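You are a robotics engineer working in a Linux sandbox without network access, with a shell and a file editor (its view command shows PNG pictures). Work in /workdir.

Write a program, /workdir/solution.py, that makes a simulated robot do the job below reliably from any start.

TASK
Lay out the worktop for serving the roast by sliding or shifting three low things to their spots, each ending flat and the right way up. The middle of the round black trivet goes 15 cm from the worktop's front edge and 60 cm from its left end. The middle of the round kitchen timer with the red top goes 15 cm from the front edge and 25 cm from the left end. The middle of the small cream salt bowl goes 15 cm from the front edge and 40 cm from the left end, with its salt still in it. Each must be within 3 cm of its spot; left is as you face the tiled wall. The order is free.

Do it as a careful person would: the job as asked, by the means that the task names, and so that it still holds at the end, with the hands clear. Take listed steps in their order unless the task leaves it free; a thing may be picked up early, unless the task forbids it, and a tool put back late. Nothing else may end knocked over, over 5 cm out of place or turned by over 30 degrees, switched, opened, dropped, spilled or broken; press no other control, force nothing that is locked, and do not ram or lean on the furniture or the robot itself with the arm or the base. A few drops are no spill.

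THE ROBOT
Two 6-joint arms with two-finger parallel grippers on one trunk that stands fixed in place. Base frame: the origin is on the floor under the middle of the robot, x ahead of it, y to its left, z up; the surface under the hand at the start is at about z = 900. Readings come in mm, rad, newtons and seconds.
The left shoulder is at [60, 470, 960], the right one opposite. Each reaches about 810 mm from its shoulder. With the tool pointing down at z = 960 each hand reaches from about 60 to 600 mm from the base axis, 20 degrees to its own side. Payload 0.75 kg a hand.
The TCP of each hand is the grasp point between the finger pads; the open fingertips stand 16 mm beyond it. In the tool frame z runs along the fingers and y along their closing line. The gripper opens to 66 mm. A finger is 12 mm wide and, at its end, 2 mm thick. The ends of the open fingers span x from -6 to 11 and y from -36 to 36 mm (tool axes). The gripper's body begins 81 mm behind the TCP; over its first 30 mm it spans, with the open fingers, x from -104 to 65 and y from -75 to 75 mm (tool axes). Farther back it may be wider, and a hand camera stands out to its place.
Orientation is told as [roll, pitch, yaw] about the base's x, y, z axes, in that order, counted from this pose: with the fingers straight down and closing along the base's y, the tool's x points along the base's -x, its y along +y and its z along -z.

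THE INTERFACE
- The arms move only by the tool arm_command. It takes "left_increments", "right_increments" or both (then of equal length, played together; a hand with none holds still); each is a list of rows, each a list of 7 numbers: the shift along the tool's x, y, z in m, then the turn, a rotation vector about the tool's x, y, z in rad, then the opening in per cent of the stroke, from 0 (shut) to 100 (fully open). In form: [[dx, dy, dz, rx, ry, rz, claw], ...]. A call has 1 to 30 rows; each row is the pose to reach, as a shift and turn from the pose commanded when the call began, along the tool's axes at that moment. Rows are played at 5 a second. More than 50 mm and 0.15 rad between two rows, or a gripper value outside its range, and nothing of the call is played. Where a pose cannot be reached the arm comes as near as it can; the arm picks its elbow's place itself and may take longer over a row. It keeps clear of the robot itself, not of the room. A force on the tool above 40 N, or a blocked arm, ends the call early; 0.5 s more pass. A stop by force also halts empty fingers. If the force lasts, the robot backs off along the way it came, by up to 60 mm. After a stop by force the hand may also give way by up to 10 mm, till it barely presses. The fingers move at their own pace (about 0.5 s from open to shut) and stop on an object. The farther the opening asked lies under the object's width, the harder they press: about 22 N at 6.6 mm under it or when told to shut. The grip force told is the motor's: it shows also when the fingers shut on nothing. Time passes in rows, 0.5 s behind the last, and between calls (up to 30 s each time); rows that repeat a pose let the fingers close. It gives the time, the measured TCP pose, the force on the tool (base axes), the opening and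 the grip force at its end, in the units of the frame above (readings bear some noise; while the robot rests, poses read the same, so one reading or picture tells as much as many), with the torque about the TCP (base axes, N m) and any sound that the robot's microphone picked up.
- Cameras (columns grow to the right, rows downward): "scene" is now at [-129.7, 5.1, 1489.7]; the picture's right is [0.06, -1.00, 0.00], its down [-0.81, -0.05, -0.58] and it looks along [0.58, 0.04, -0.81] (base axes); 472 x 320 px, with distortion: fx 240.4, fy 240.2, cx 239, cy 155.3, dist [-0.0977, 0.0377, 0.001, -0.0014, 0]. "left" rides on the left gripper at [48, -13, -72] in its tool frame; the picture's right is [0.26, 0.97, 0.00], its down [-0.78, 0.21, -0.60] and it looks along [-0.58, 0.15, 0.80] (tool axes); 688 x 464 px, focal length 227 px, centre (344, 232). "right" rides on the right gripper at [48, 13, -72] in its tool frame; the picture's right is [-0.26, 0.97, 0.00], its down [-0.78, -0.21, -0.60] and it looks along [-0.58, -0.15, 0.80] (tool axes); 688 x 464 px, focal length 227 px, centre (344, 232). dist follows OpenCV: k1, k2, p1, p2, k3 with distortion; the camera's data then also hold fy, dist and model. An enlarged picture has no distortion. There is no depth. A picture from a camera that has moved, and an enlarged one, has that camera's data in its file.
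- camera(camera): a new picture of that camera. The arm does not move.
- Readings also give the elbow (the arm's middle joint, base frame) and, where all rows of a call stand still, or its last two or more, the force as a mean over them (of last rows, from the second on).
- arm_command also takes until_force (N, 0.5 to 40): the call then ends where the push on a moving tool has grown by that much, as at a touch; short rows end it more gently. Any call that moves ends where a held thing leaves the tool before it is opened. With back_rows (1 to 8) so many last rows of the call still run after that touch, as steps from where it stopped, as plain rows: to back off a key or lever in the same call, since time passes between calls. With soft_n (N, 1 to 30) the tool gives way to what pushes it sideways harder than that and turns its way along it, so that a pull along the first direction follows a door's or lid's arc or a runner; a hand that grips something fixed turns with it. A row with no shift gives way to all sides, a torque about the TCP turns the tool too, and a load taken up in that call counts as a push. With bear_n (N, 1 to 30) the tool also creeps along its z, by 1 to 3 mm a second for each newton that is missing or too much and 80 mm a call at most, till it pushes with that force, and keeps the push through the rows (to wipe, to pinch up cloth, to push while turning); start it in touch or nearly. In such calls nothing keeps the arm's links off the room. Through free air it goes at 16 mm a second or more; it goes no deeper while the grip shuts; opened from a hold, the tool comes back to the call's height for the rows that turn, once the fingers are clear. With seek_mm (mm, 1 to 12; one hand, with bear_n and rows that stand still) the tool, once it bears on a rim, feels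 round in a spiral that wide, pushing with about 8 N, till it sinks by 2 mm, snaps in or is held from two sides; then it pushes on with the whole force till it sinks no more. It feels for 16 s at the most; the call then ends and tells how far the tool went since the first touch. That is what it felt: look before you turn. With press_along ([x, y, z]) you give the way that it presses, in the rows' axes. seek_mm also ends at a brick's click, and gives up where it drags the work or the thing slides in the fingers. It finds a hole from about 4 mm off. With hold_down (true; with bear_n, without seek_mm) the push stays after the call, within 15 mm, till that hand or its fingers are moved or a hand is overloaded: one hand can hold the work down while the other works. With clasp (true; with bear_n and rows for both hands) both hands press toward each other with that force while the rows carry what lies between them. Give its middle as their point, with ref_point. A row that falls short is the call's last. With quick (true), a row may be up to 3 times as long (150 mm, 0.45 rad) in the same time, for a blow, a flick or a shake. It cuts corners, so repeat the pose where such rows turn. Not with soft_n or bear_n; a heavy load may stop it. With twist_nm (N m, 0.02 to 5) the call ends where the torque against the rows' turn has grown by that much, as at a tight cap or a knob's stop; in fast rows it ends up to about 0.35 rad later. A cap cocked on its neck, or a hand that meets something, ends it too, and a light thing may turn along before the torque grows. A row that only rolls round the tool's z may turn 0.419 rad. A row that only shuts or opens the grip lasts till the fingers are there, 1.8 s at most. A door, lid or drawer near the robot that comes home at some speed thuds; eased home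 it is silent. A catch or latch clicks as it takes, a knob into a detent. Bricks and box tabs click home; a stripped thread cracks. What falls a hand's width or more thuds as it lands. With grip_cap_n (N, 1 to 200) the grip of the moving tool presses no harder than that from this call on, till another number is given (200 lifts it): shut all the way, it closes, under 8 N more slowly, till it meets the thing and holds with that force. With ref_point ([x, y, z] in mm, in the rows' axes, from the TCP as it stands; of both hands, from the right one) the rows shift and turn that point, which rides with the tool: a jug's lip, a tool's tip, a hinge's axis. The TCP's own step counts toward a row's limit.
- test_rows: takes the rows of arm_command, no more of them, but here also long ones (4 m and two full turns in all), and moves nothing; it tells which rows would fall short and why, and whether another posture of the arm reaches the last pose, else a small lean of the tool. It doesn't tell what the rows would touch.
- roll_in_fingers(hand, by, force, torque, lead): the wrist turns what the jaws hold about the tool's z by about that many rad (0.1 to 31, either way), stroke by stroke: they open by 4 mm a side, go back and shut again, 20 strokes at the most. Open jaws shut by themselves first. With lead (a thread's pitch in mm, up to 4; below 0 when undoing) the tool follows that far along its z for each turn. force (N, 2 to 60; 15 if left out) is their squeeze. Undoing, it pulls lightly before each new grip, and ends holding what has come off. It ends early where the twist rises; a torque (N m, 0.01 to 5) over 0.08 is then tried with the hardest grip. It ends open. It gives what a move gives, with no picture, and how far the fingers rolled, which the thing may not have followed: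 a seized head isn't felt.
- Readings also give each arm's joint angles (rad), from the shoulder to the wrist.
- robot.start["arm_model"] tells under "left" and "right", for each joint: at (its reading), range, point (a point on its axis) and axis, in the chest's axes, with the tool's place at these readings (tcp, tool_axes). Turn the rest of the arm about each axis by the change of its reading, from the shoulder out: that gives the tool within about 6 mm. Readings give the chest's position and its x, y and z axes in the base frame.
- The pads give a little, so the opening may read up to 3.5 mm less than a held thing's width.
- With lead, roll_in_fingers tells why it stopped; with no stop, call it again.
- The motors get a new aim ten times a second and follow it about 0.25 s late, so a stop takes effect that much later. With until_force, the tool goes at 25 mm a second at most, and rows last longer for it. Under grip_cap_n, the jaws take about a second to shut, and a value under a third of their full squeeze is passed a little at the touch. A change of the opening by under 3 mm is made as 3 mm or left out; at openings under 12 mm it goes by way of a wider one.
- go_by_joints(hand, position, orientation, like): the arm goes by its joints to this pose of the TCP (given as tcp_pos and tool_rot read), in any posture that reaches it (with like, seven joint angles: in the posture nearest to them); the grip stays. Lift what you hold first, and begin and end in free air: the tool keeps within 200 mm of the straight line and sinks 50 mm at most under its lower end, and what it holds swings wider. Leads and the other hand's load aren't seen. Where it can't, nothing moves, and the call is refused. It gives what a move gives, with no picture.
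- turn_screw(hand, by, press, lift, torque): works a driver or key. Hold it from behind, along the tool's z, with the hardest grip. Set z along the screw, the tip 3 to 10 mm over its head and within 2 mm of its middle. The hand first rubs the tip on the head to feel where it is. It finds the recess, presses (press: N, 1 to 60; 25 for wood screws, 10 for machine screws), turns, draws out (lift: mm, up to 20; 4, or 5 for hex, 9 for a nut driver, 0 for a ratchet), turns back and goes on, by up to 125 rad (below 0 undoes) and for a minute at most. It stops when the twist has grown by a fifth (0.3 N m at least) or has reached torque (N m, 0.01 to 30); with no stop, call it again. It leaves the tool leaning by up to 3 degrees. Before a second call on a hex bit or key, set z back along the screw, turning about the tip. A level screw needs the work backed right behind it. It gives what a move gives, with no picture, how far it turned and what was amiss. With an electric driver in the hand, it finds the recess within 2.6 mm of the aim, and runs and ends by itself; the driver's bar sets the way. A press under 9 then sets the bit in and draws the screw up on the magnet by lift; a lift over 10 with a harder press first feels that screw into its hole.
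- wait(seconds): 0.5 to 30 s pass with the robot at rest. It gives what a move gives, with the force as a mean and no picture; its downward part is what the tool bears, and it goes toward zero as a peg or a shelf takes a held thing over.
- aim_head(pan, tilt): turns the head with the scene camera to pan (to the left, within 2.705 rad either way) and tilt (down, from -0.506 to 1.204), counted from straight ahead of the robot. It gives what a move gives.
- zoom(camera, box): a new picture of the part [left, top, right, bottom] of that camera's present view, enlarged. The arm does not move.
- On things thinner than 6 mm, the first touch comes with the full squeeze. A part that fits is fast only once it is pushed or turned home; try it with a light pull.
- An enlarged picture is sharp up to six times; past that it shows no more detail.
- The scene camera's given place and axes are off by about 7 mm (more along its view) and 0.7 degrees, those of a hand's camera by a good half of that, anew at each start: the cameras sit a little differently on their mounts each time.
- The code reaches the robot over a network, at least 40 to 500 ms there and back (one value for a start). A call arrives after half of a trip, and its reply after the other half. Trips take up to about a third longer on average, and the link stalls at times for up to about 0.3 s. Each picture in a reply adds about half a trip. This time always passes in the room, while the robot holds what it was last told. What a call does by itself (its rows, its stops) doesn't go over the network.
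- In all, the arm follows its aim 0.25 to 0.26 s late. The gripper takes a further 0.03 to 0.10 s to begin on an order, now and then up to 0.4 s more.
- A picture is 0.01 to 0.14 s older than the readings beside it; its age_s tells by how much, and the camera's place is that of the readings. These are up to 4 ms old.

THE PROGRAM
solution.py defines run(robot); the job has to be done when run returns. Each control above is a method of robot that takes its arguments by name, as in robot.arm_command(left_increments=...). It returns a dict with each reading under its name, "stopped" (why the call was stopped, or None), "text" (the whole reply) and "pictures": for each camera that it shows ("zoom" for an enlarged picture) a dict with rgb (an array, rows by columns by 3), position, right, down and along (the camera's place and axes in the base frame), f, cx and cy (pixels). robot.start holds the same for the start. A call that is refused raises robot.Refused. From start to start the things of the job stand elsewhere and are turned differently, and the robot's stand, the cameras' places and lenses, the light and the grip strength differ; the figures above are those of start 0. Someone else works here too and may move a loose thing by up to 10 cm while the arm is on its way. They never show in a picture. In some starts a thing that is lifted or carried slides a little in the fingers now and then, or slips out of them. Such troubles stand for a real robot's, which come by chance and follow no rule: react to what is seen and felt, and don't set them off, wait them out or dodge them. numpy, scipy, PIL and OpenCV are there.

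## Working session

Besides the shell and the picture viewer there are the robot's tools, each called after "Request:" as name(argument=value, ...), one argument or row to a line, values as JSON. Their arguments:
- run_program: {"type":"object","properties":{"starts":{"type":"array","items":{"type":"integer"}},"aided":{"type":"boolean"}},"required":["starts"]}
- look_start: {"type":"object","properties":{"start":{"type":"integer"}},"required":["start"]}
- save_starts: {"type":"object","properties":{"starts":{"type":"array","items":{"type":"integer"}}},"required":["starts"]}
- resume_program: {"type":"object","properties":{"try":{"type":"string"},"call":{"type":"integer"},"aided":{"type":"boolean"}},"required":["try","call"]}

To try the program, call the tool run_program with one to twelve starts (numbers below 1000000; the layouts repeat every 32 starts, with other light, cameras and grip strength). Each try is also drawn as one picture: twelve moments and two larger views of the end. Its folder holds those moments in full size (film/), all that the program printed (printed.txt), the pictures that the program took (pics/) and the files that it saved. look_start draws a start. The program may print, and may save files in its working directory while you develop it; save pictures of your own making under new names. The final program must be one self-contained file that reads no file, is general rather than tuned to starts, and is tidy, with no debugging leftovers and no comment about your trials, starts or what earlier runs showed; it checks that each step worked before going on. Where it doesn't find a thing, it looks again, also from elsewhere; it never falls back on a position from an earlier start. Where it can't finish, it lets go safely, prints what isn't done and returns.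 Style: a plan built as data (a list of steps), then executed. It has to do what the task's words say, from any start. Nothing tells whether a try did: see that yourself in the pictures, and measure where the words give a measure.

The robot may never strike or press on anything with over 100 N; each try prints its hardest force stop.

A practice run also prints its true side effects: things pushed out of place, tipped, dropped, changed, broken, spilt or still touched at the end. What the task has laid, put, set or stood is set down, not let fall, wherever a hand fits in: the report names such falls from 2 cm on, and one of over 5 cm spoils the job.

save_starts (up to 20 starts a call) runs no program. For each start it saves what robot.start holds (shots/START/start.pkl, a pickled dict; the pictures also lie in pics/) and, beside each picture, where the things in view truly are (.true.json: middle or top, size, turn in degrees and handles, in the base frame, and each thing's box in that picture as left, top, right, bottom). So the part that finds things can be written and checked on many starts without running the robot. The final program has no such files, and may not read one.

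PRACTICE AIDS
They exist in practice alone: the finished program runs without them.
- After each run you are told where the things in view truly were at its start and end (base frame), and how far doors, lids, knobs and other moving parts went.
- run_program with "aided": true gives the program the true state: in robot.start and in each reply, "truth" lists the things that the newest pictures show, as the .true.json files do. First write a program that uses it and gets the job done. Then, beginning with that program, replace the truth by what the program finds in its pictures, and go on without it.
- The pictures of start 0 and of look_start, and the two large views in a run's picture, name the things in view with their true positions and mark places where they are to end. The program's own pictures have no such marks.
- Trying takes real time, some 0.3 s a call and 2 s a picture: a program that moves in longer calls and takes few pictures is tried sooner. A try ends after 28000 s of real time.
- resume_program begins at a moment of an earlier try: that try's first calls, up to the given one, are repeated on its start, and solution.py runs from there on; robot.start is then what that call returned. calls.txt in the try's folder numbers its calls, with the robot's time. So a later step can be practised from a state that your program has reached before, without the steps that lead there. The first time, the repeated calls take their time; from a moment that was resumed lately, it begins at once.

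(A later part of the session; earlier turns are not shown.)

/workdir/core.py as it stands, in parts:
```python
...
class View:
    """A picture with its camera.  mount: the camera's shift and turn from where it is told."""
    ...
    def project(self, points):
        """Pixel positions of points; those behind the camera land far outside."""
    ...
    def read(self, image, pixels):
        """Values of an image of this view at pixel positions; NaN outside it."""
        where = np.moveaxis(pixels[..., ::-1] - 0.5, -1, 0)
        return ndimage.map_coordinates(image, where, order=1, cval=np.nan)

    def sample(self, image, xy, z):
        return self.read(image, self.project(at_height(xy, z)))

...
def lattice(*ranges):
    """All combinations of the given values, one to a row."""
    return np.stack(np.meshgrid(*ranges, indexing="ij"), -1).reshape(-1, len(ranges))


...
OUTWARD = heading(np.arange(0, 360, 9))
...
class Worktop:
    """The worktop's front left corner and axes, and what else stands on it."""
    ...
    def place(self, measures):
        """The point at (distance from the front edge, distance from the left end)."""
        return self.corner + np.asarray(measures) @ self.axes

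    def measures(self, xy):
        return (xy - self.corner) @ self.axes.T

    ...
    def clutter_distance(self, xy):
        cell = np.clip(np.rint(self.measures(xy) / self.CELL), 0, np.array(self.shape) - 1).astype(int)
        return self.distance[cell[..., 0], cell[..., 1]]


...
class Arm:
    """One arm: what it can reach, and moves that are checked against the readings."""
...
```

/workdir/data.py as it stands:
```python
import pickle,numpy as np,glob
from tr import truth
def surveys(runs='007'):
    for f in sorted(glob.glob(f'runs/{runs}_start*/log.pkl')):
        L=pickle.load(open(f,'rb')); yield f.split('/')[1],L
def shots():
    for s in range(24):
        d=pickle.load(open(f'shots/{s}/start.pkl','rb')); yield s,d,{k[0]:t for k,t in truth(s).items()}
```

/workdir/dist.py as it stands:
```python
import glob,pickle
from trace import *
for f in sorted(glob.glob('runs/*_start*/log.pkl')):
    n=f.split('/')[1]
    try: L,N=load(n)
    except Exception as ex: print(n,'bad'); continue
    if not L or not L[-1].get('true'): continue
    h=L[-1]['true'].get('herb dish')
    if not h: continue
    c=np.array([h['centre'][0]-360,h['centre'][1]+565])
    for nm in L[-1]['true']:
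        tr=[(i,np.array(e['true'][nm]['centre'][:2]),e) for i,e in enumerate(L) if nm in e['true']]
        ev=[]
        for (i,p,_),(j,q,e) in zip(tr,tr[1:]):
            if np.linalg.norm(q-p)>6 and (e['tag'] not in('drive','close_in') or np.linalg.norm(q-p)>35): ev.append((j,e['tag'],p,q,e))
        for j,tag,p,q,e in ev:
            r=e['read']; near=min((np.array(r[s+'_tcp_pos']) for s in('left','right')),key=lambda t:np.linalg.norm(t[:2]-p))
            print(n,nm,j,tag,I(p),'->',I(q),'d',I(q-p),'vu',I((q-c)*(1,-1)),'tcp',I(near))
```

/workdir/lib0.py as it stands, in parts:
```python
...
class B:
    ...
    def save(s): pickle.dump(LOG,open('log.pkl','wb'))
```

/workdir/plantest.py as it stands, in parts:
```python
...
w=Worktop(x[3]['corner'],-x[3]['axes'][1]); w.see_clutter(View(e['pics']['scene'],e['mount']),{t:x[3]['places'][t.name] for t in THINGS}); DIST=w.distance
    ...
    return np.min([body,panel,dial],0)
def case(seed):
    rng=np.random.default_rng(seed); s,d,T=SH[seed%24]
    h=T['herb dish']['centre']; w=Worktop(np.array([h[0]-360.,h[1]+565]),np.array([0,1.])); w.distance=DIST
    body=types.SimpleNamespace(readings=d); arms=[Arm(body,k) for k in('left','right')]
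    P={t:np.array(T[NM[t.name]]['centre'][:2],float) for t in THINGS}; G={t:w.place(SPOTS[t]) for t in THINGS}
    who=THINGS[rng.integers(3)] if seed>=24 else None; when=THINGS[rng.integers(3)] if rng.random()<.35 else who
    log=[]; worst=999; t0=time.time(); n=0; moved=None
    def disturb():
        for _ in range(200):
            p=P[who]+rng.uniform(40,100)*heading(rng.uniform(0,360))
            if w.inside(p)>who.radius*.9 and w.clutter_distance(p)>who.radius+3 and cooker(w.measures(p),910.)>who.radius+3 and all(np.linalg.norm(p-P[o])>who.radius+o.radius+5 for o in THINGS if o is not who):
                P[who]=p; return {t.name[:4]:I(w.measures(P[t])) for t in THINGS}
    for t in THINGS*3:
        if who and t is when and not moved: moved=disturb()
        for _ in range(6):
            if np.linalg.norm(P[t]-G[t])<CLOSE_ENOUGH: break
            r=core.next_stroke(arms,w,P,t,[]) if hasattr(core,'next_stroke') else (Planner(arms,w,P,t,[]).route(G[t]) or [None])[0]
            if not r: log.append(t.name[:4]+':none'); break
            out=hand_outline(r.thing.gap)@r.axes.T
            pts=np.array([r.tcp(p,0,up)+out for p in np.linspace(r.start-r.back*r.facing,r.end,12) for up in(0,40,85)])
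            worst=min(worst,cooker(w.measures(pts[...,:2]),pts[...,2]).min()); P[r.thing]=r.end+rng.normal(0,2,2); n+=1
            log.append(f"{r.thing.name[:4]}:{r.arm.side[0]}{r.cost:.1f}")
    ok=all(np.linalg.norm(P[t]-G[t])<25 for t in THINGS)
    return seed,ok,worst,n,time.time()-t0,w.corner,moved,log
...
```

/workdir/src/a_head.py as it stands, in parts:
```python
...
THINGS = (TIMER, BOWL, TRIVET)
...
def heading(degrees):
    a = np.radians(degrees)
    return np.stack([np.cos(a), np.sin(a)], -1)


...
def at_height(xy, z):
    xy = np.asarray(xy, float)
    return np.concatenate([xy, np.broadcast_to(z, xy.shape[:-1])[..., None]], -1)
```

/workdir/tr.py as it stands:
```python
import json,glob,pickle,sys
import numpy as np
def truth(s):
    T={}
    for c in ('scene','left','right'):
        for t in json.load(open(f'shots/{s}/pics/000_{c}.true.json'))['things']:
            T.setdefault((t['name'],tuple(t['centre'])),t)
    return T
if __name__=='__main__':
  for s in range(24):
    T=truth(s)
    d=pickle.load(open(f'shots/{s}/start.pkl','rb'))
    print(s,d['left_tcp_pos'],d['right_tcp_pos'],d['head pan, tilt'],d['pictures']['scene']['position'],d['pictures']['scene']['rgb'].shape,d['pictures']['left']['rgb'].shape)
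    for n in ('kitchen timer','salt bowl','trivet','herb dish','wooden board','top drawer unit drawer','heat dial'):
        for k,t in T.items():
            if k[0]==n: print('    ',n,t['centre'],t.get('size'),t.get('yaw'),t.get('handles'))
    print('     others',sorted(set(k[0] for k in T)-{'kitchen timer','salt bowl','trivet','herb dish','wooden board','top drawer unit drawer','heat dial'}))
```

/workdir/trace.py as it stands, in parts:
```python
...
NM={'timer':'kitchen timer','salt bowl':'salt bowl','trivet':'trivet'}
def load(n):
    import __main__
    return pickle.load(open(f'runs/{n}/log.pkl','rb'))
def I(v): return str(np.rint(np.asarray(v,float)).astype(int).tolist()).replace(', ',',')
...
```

```bash
cd /workdir && python3 dist.py 2>&1 | grep -E " (kitchen timer|salt bowl|trivet) " | grep -v ^008_start10; python3 - <<'E'
from trace import *
from PIL import Image
L,N=load('011_start8')
ims=[]
for i in (14,19,22,38):
    p=L[i]['pics']; k=list(p)[0]; ims.append(np.array(Image.fromarray(p[k]['rgb']).resize((688,464)))); print(i,k)
Image.fromarray(np.vstack([np.hstack(ims[:2]),np.hstack(ims[2:])])).save('pics/v.png')
E
```

```text
008_start1 kitchen timer 11 come_down [342,-9] -> [373,57] d [31,66] vu [143,343] tcp [323,-58,999]
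008_start1 kitchen timer 29 come_down [373,57] -> [376,63] d [3,6] vu [146,337] tcp [380,16,961]
008_start1 kitchen timer 32 come_down [376,63] -> [395,103] d [19,40] vu [165,297] tcp [402,55,953]
008_start12 kitchen timer 26 come_down [462,140] -> [467,150] d [5,10] vu [187,350] tcp [460,117,948]
008_start12 trivet 203 come_down [477,-257] -> [436,-293] d [-41,-36] vu [156,793] tcp [501,-368,983]
009_start1 salt bowl 100 run [379,0] -> [376,6] d [-3,6] vu [146,394] tcp [386,-73,931]
011_start14 trivet 97 come_down [409,-445] -> [400,-386] d [-9,59] vu [120,736] tcp [396,-552,987]
011_start14 trivet 98 come_down [400,-386] -> [399,-374] d [-1,12] vu [119,724] tcp [397,-558,987]
011_start19 kitchen timer 12 hover [353,113] -> [376,113] d [23,0] vu [146,337] tcp [339,58,1002]
011_start19 kitchen timer 13 hover [376,113] -> [421,113] d [45,0] vu [191,337] tcp [339,68,1007]
011_start20 kitchen timer 16 come_down [360,204] -> [403,227] d [43,23] vu [173,323] tcp [343,160,989]
011_start20 kitchen timer 17 come_down [403,227] -> [410,231] d [7,4] vu [180,319] tcp [343,160,989]
011_start20 kitchen timer 19 park [413,232] -> [441,247] d [28,15] vu [211,303] tcp [345,158,1010]
011_start22 kitchen timer 19 come_down [378,193] -> [401,195] d [23,2] vu [171,355] tcp [361,138,978]
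011_start22 kitchen timer 20 come_down [401,195] -> [438,198] d [37,3] vu [208,352] tcp [361,138,978]
011_start22 kitchen timer 21 come_down [438,198] -> [457,199] d [19,1] vu [227,351] tcp [361,138,978]
011_start8 kitchen timer 20 come_down [403,119] -> [459,101] d [56,-18] vu [229,449] tcp [359,97,979]
011_start8 kitchen timer 22 come_down [460,101] -> [471,97] d [11,-4] vu [241,453] tcp [359,97,979]
14 left
19 left
22 left
38 left
```

View /workdir/pics/v.png

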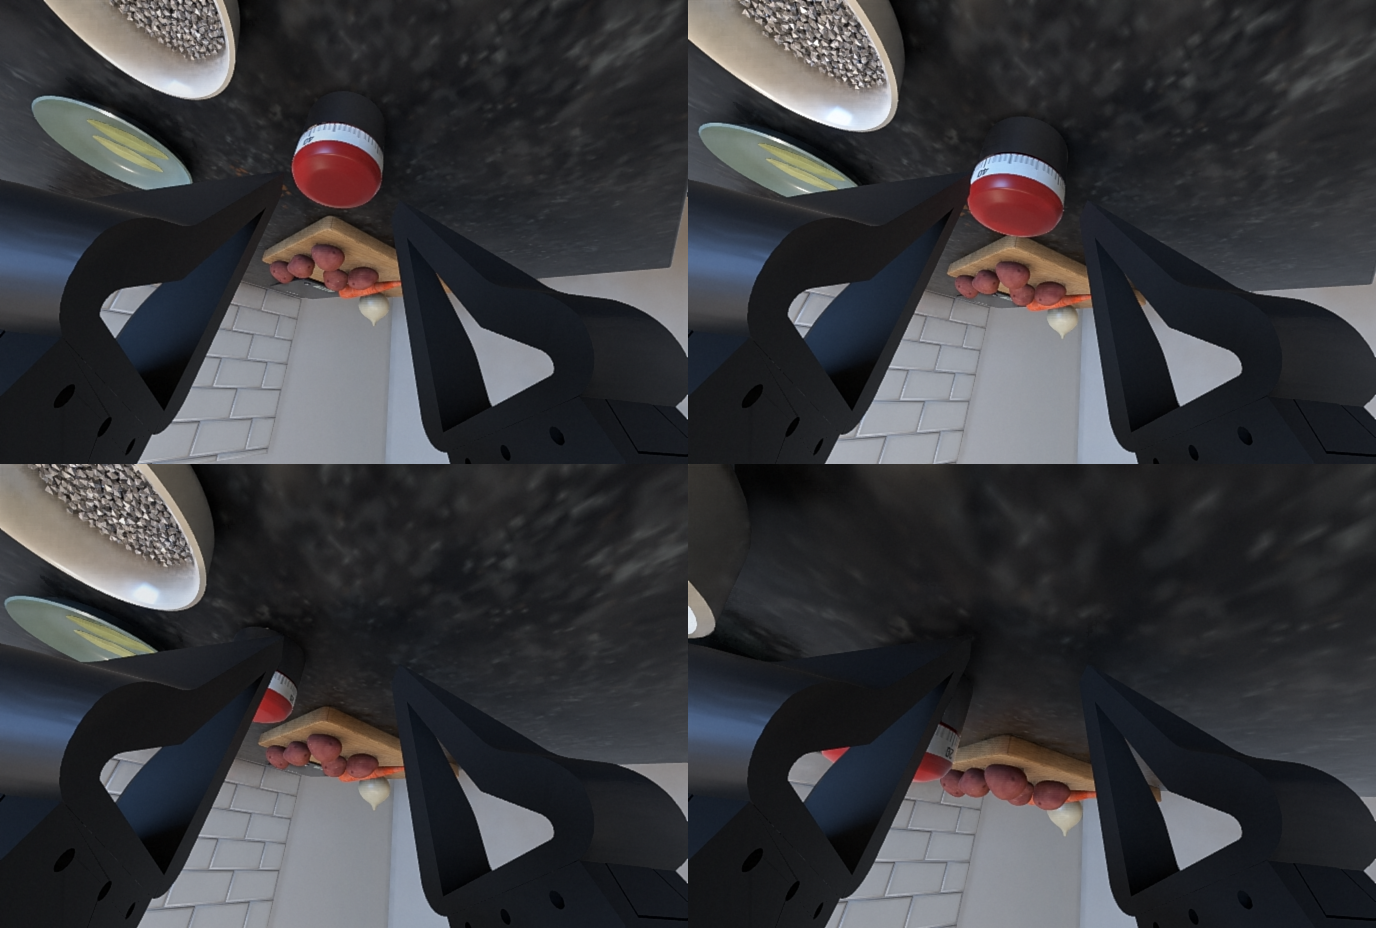

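```bash
cd /workdir && cat > hs.py <<'E'
import glob
from trace import *
rows=[]
for f in sorted(glob.glob('runs/009_start*/log.pkl')+glob.glob('runs/01*_start*/log.pkl')):
    n=f.split('/')[1]; L,N=load(n)
    for x in N:
        if x[0]=='find_by_outline' and x[3][1]:
            e=L[x[1]-1]; t=e['true'].get(NM[x[3][0]])
            if not t: continue
            foot,v=x[3][2]; err=foot[:2]-t['centre'][:2]
            rows.append((x[3][0],e['tag'],v,np.linalg.norm(err),foot[2]-900,n,x[1]))
for nm in('timer','salt bowl'):
    for tag in('hover','come_down','drive'):
        R=[r for r in rows if r[0]==nm and r[1]==tag]
        if not R: continue
        g=[r for r in R if r[3]<30]; b=[r for r in R if r[3]>=30]
        print(nm,tag,len(g),'good v pct',np.round(np.percentile([r[2] for r in g],[0,2,10,50]),2).tolist(),'err',np.round(np.percentile([r[3] for r in g],[50,90,100])).tolist(),'dz',np.round(np.percentile([r[4] for r in g],[0,50,100])).tolist(),'bad',[(round(r[2],2),round(r[3]),r[5][:3]+r[5][9:]) for r in b])
        print('    low:',[(round(r[2],2),round(r[3]),r[5],r[6]) for r in g if r[2]<0.75][:14])
E
python3 hs.py; python3 - <<'E'
import pickle,numpy as np,types
from core import *
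from data import shots
s,d,T=next(iter(shots()))
a=Arm(types.SimpleNamespace(readings=d),'left'); print(a.shoulder,a.upper,a.fore,a.hand,a.bend_limit,a.twist_limit)
for k in T:
    print(k,T[k].get('centre'),T[k].get('size'))
E
```

```text
timer hover 34 good v pct [0.65, 0.65, 0.77, 0.98] err [9.0, 14.0, 26.0] dz [-25.0, -8.0, 9.0] bad [(np.float32(0.2), 54, '01119'), (np.float32(0.2), 53, '01119')]
    low: [(np.float32(0.75), 9, '009_start12', 15), (np.float32(0.65), 10, '009_start12', 87), (np.float32(0.65), 14, '010_start15', 71), (np.float32(0.72), 14, '010_start18', 15)]
timer come_down 18 good v pct [0.67, 0.72, 0.85, 0.99] err [6.0, 18.0, 19.0] dz [-14.0, -8.0, 6.0] bad [(np.float32(0.32), 50, '01120'), (np.float32(0.1), 70, '01122'), (np.float32(0.37), 56, '0118'), (np.float32(0.42), 55, '0118'), (np.float32(0.48), 88, '0118'), (np.float32(0.54), 93, '0118')]
    low: [(np.float32(0.67), 10, '011_start21', 29)]
timer drive 115 good v pct [0.43, 0.48, 0.58, 0.75] err [11.0, 22.0, 27.0] dz [-13.0, -3.0, 3.0] bad [(np.float32(0.37), 57, '0107'), (np.float32(0.37), 46, '0107'), (np.float32(0.37), 60, '0107'), (np.float32(0.34), 74, '0107'), (np.float32(0.82), 42, '0117'), (np.float32(0.8), 42, '0117'), (np.float32(0.66), 69, '0118'), (np.float32(0.69), 67, '0118'), (np.float32(0.6), 68, '0118')]
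    low: [(np.float32(0.71), 16, '009_start12', 71), (np.float32(0.58), 13, '009_start4', 40), (np.float32(0.63), 13, '009_start4', 43), (np.float32(0.55), 17, '009_start4', 46), (np.float32(0.57), 18, '009_start4', 49), (np.float32(0.59), 16, '009_start4', 52), (np.float32(0.54), 15, '009_start4', 55), (np.float32(0.59), 20, '009_start4', 58), (np.float32(0.6), 25, '009_start4', 61), (np.float32(0.61), 20, '009_start4', 64), (np.float32(0.63), 21, '009_start4', 67), (np.float32(0.61), 21, '009_start4', 70), (np.float32(0.6), 21, '009_start4', 73), (np.float32(0.7), 23, '010_start11', 45)]
salt bowl hover 24 good v pct [0.62, 0.64, 0.67, 0.81] err [6.0, 10.0, 15.0] dz [-9.0, -1.0, 19.0] bad []
    low: [(np.float32(0.67), 7, '009_start1', 60), (np.float32(0.68), 10, '009_start10', 67), (np.float32(0.67), 2, '010_start14', 56), (np.float32(0.67), 3, '010_start14', 94), (np.float32(0.67), 6, '010_start15', 108), (np.float32(0.62), 12, '010_start16', 66), (np.float32(0.75), 4, '011_start14', 54), (np.float32(0.7), 3, '011_start23', 79)]
salt bowl come_down 5 good v pct [0.69, 0.69, 0.7, 0.74] err [10.0, 11.0, 11.0] dz [3.0, 5.0, 6.0] bad []
    low: [(np.float32(0.73), 11, '010_start9', 106), (np.float32(0.69), 11, '010_start9', 109), (np.float32(0.74), 6, '010_start9', 118)]
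salt bowl drive 5 good v pct [0.56, 0.57, 0.61, 0.72] err [14.0, 17.0, 19.0] dz [-1.0, 2.0, 3.0] bad []
    low: [(np.float32(0.69), 12, '010_start18', 86), (np.float32(0.56), 13, '010_start9', 124), (np.float32(0.74), 15, '010_start9', 127), (np.float32(0.74), 19, '010_start9', 130), (np.float32(0.72), 14, '010_start9', 133)]
[ 59.8 470.1 960. ] 305.8377020578071 300.0464797327241 199.71251838580375 125.99972168501448 175.00021824019274
kitchen timer [279.0, 83.0, 917.0] [62.0, 62.0, 34.0]
salt bowl [340.0, -79.0, 920.0] [84.0, 82.0, 41.0]
trivet [401.0, -358.0, 909.0] [180.0, 180.0, 18.0]
dial [279.0, 83.0, 948.0] None
red potato [641.0, 221.0, 936.0] [58.0, 46.0, 41.0]
bay leaf [604.0, -115.0, 905.0] [61.0, 24.0, 1.0]
herb dish [590.0, -115.0, 909.0] [124.0, 121.0, 19.0]
top drawer unit drawer [462.0, 112.0, 779.0] None
heat dial [535.0, -455.0, 972.0] None
wooden board [625.0, 265.0, 911.0] [330.0, 240.0, 22.0]
garlic bulb [560.0, 385.0, 948.0] [56.0, 56.0, 51.0]
timer key [545.0, -519.0, 963.0] None
```

```bash
cd /workdir && python3 - <<'E'
import re
s=open('plantest.py').read()
s=s.replace("who=THINGS[rng.integers(3)] if seed>=24 else None; when=THINGS[rng.integers(3)] if rng.random()<.35 else who",
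"who=THINGS[rng.choice(3,p=[.45,.4,.15])] if seed>=24 else None; when=THINGS[rng.integers(3)] if rng.random()<.15 else who; deep=rng.random()<.7")
s=s.replace("p=P[who]+rng.uniform(40,100)*heading(rng.uniform(0,360))","p=P[who]+rng.uniform(55,100)*heading(rng.uniform(-60,60) if deep and _<150 else rng.uniform(0,360))")
s=s.replace("w.clutter_distance(p)>who.radius+3 and","trueclear(w.measures(p))>who.radius+4 and")
s=s.replace("def case(seed):","""def trueclear(m):
    v,u=m
    return min(np.hypot(v-360,u-565)-62,np.hypot(max(0,275-v),max(0,u-350)))
def case(seed):""")
open('plantest.py','w').write(s)
E
time python3 plantest.py "range(24,224)"
```

```text
47 True cook 100 n 8 t 15 [280,450] {'time': '[146,253]', 'salt': '[263,483]', 'triv': '[105,848]'} time:l2.3 salt:r4.5 salt:l3.5 salt:r5.8 salt:l3.0 salt:l2.6 salt:r2.5 triv:r1.5
51 True cook -22 n 3 t 1 [230,550] {'time': '[153,251]', 'salt': '[148,402]', 'triv': '[259,777]'} time:l1.2 salt:r1.8 triv:r6.3
60 False cook 21 n 4 t 2 [280,500] {'time': '[237,235]', 'salt': '[150,398]', 'triv': '[197,757]'} time:l2.3 time:l1.2 salt:r1.7 triv:r2.1 time:none time:none
73 False cook 73 n 2 t 3 [230,400] {'time': '[151,249]', 'salt': '[280,490]', 'triv': '[145,763]'} time:r1.7 salt:none triv:r1.3 salt:none salt:none
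77 False cook 98 n 2 t 5 [280,350] {'time': '[147,249]', 'salt': '[273,473]', 'triv': '[117,801]'} time:r1.3 salt:none triv:r1.4 salt:none salt:none
80 True cook 89 n 7 t 7 [230,550] {'time': '[150,250]', 'salt': '[237,437]', 'triv': '[125,818]'} time:l1.5 time:l2.3 salt:r1.9 triv:r1.4 salt:l8.1 salt:l6.4 salt:l1.1
86 False cook 88 n 2 t 5 [280,350] {'time': '[151,252]', 'salt': '[266,446]', 'triv': '[129,795]'} time:r1.4 salt:none triv:r1.4 salt:none salt:none
95 False cook 100 n 2 t 2 [280,450] {'time': '[150,251]', 'salt': '[282,463]', 'triv': '[105,848]'} time:l2.3 salt:none triv:r1.5 salt:none salt:none
105 True cook 83 n 7 t 10 [280,550] {'time': '[150,250]', 'salt': '[196,469]', 'triv': '[131,836]'} time:l1.4 salt:none triv:r3.0 salt:l3.7 salt:l3.9 salt:l6.8 salt:l1.9 salt:l1.2
108 False cook 166 n 3 t 5 [280,500] {'time': '[152,254]', 'salt': '[150,399]', 'triv': '[280,751]'} time:l2.3 time:l1.2 salt:r1.7 triv:none triv:none triv:none
118 True cook -19 n 3 t 1 [230,550] {'time': '[146,249]', 'salt': '[150,401]', 'triv': '[251,783]'} time:l1.7 salt:r1.5 triv:r6.1
120 True cook -29 n 3 t 1 [230,450] {'time': '[154,252]', 'salt': '[110,529]', 'triv': '[266,778]'} time:l1.3 salt:r1.3 triv:r6.3
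123 False cook 23 n 3 t 2 [230,550] {'time': '[152,249]', 'salt': '[212,332]', 'triv': '[172,763]'} time:l1.2 salt:r1.8 triv:r1.3 salt:none salt:none
132 False cook 21 n 2 t 4 [280,500] {'time': '[231,441]', 'salt': '[138,529]', 'triv': '[197,757]'} time:none salt:r2.5 triv:r2.1 time:none time:none
133 True cook -18 n 3 t 1 [230,400] {'time': '[148,247]', 'salt': '[152,402]', 'triv': '[255,779]'} time:r1.6 salt:r1.3 triv:r6.2
147 True cook -20 n 3 t 1 [230,550] {'time': '[149,251]', 'salt': '[151,398]', 'triv': '[256,781]'} time:l1.2 salt:r1.8 triv:r6.2
154 False cook 104 n 2 t 4 [230,400] {'time': '[147,249]', 'salt': '[280,486]', 'triv': '[92,872]'} time:r1.9 salt:none triv:r1.6 salt:none salt:none
158 True cook -3 n 3 t 2 [280,350] {'time': '[148,248]', 'salt': '[144,397]', 'triv': '[223,791]'} time:r1.4 salt:r2.7 triv:r4.5
161 False cook 315 n 1 t 9 [280,600] {'time': '[149,252]', 'salt': '[202,477]', 'triv': '[126,790]'} time:l1.5 salt:none triv:none salt:none triv:none salt:none triv:none
170 False cook 37 n 2 t 2 [280,450] {'time': '[156,247]', 'salt': '[273,497]', 'triv': '[165,692]'} time:l2.3 salt:none triv:r1.2 salt:none salt:none
216 True cook -15 n 3 t 1 [230,450] {'time': '[152,249]', 'salt': '[147,399]', 'triv': '[241,781]'} time:l1.3 salt:r1.3 triv:r5.9
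200 fail 11 near 7 mean strokes 3.6 max t 15.305169343948364
real	3m8.760s
user	6m8.182s
sys	0m3.266s
```

```bash
cd /workdir && python3 - <<'E'
from trace import *
from PIL import Image
ims=[]
for n in ('011_start8','011_start14','011_start22','010_start9'):
    L,N=load(n); x=[x for x in N if x[0]=='survey'][0]; e=[e for e in L[x[1]:x[2]] if e['name']=='camera'][-1]
    ims.append(np.array(Image.fromarray(e['pics']['scene']['rgb']).resize((944,640),Image.BICUBIC))[:480])
Image.fromarray(np.vstack([np.hstack(ims[:2]),np.hstack(ims[2:])])).save('pics/v.png')
E
```

```text
(no output)
```

View /workdir/pics/v.png

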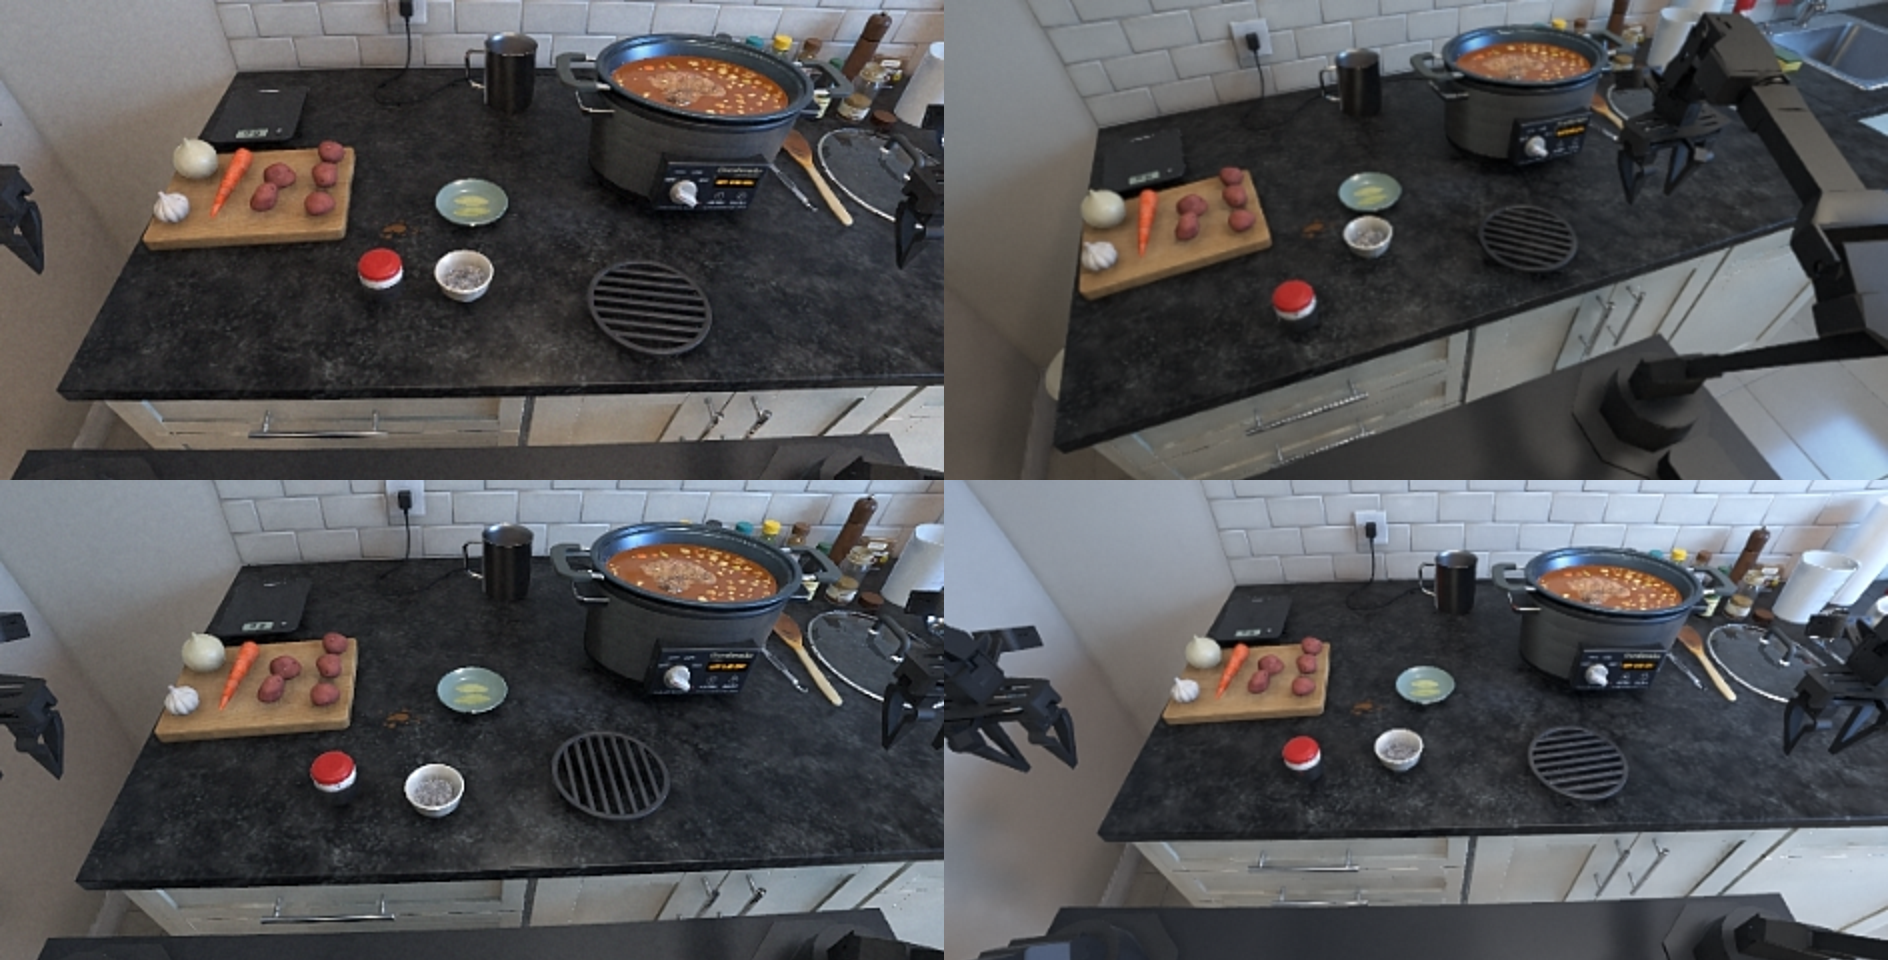

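```bash
cd /workdir && cat > ev7.py <<'E'
import glob
from trace import *
from PIL import Image
out=[];ims=[]
for f in sorted(glob.glob('runs/009_start*/log.pkl')+glob.glob('runs/01*_start*/log.pkl')):
    n=f.split('/')[1]; L,N=load(n); x=[x for x in N if x[0]=='survey'][0]; e=[e for e in L[x[1]:x[2]] if e['name']=='camera'][-1]
    v=View(e['pics']['scene'],e['mount']); w=Worktop(x[3]['corner'],-x[3]['axes'][1])
    row=[]
    for H in(1040,1060,1080):
        g=lattice(np.arange(250,700,5.),np.arange(0,1280,5.)); sh=(90,256)
        red=np.nan_to_num(v.sample(v.redness,w.place(g),H)).reshape(sh)
        sm=ndimage.uniform_filter(np.tanh(red.clip(0)/0.3),(25,35),mode='constant')
        k=sm.argmax(); 
        blobs,_=ndimage.label(sm>0.7*sm.max()); c=g[(blobs==blobs.flat[k]).ravel()].mean(0)
        other=sm[:,:130].max()
        row.append(f"{I(c)} {sm.max():.2f}/{other:.2f}")
    print(n,I(w.corner),*row)
    if len(ims)<4 and len(out)%6==0:
        im=cv2.resize(e['pics']['scene']['rgb'],None,fx=3,fy=3,interpolation=cv2.INTER_CUBIC)
        for z in(900,1090):
            p=v.project(at_height(w.place(np.array((470,950))+185*OUTWARD),float(z)))*3
            cv2.polylines(im,[p.astype(np.int32)],True,(0,255,0),1)
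        c=(v.project(at_height(w.place((470,950)),1000.))*3).astype(int); y0=max(0,c[1]-200);x0=min(c[0]-300,im.shape[1]-600)
        ims.append(im[y0:y0+440,x0:x0+600])
    out.append(n)
Image.fromarray(np.vstack([np.hstack(ims[:2]),np.hstack(ims[2:])])).save('pics/v.png')
E
python3 ev7.py
```

```text
009_start1 [230,398] [556,1007] 0.85/0.71 [516,982] 0.85/0.49 [475,956] 0.84/0.27
009_start10 [230,398] [553,1007] 0.91/0.78 [513,981] 0.91/0.55 [473,956] 0.91/0.33
009_start12 [280,499] [558,998] 0.93/0.73 [516,977] 0.93/0.48 [473,955] 0.92/0.40
009_start3 [231,549] [557,996] 0.83/0.70 [517,976] 0.83/0.48 [476,955] 0.82/0.26
009_start4 [280,398] [561,1006] 0.92/0.72 [518,981] 0.92/0.47 [477,956] 0.91/0.28
009_start6 [230,549] [556,994] 0.86/0.72 [516,975] 0.86/0.50 [476,955] 0.86/0.28
010_start11 [232,398] [552,1007] 0.89/0.77 [512,982] 0.89/0.54 [473,956] 0.89/0.31
010_start13 [232,398] [553,1008] 0.87/0.74 [514,983] 0.87/0.52 [474,958] 0.86/0.30
010_start14 [281,349] [562,1015] 0.91/0.70 [519,987] 0.90/0.46 [476,959] 0.90/0.22
010_start15 [230,449] [556,1004] 0.90/0.75 [516,980] 0.90/0.52 [476,957] 0.89/0.29
010_start16 [230,398] [552,1006] 0.95/0.85 [512,981] 0.95/0.64 [472,956] 0.95/0.43
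010_start18 [233,648] [551,987] 0.80/0.68 [512,972] 0.79/0.47 [473,957] 0.78/0.27
010_start7 [230,399] [558,1011] 0.82/0.67 [518,986] 0.82/0.47 [478,960] 0.81/0.26
010_start9 [281,549] [562,997] 0.88/0.69 [519,977] 0.88/0.45 [476,957] 0.87/0.21
011_start14 [281,349] [561,1014] 0.90/0.70 [518,986] 0.90/0.46 [475,958] 0.90/0.22
011_start19 [230,449] [551,1001] 0.89/0.76 [512,978] 0.89/0.54 [473,956] 0.89/0.32
011_start20 [230,549] [550,993] 0.89/0.77 [511,974] 0.89/0.55 [472,955] 0.88/0.33
011_start21 [231,549] [550,992] 0.92/0.81 [511,973] 0.92/0.58 [471,954] 0.91/0.35
011_start22 [230,549] [551,993] 0.89/0.76 [513,974] 0.88/0.54 [474,955] 0.88/0.32
011_start23 [281,449] [563,1005] 0.79/0.62 [521,981] 0.78/0.40 [478,957] 0.78/0.18
011_start7 [230,399] [558,1011] 0.82/0.67 [518,986] 0.82/0.46 [479,960] 0.81/0.26
011_start8 [231,549] [555,994] 0.93/0.80 [514,974] 0.93/0.56 [474,956] 0.92/0.37
```

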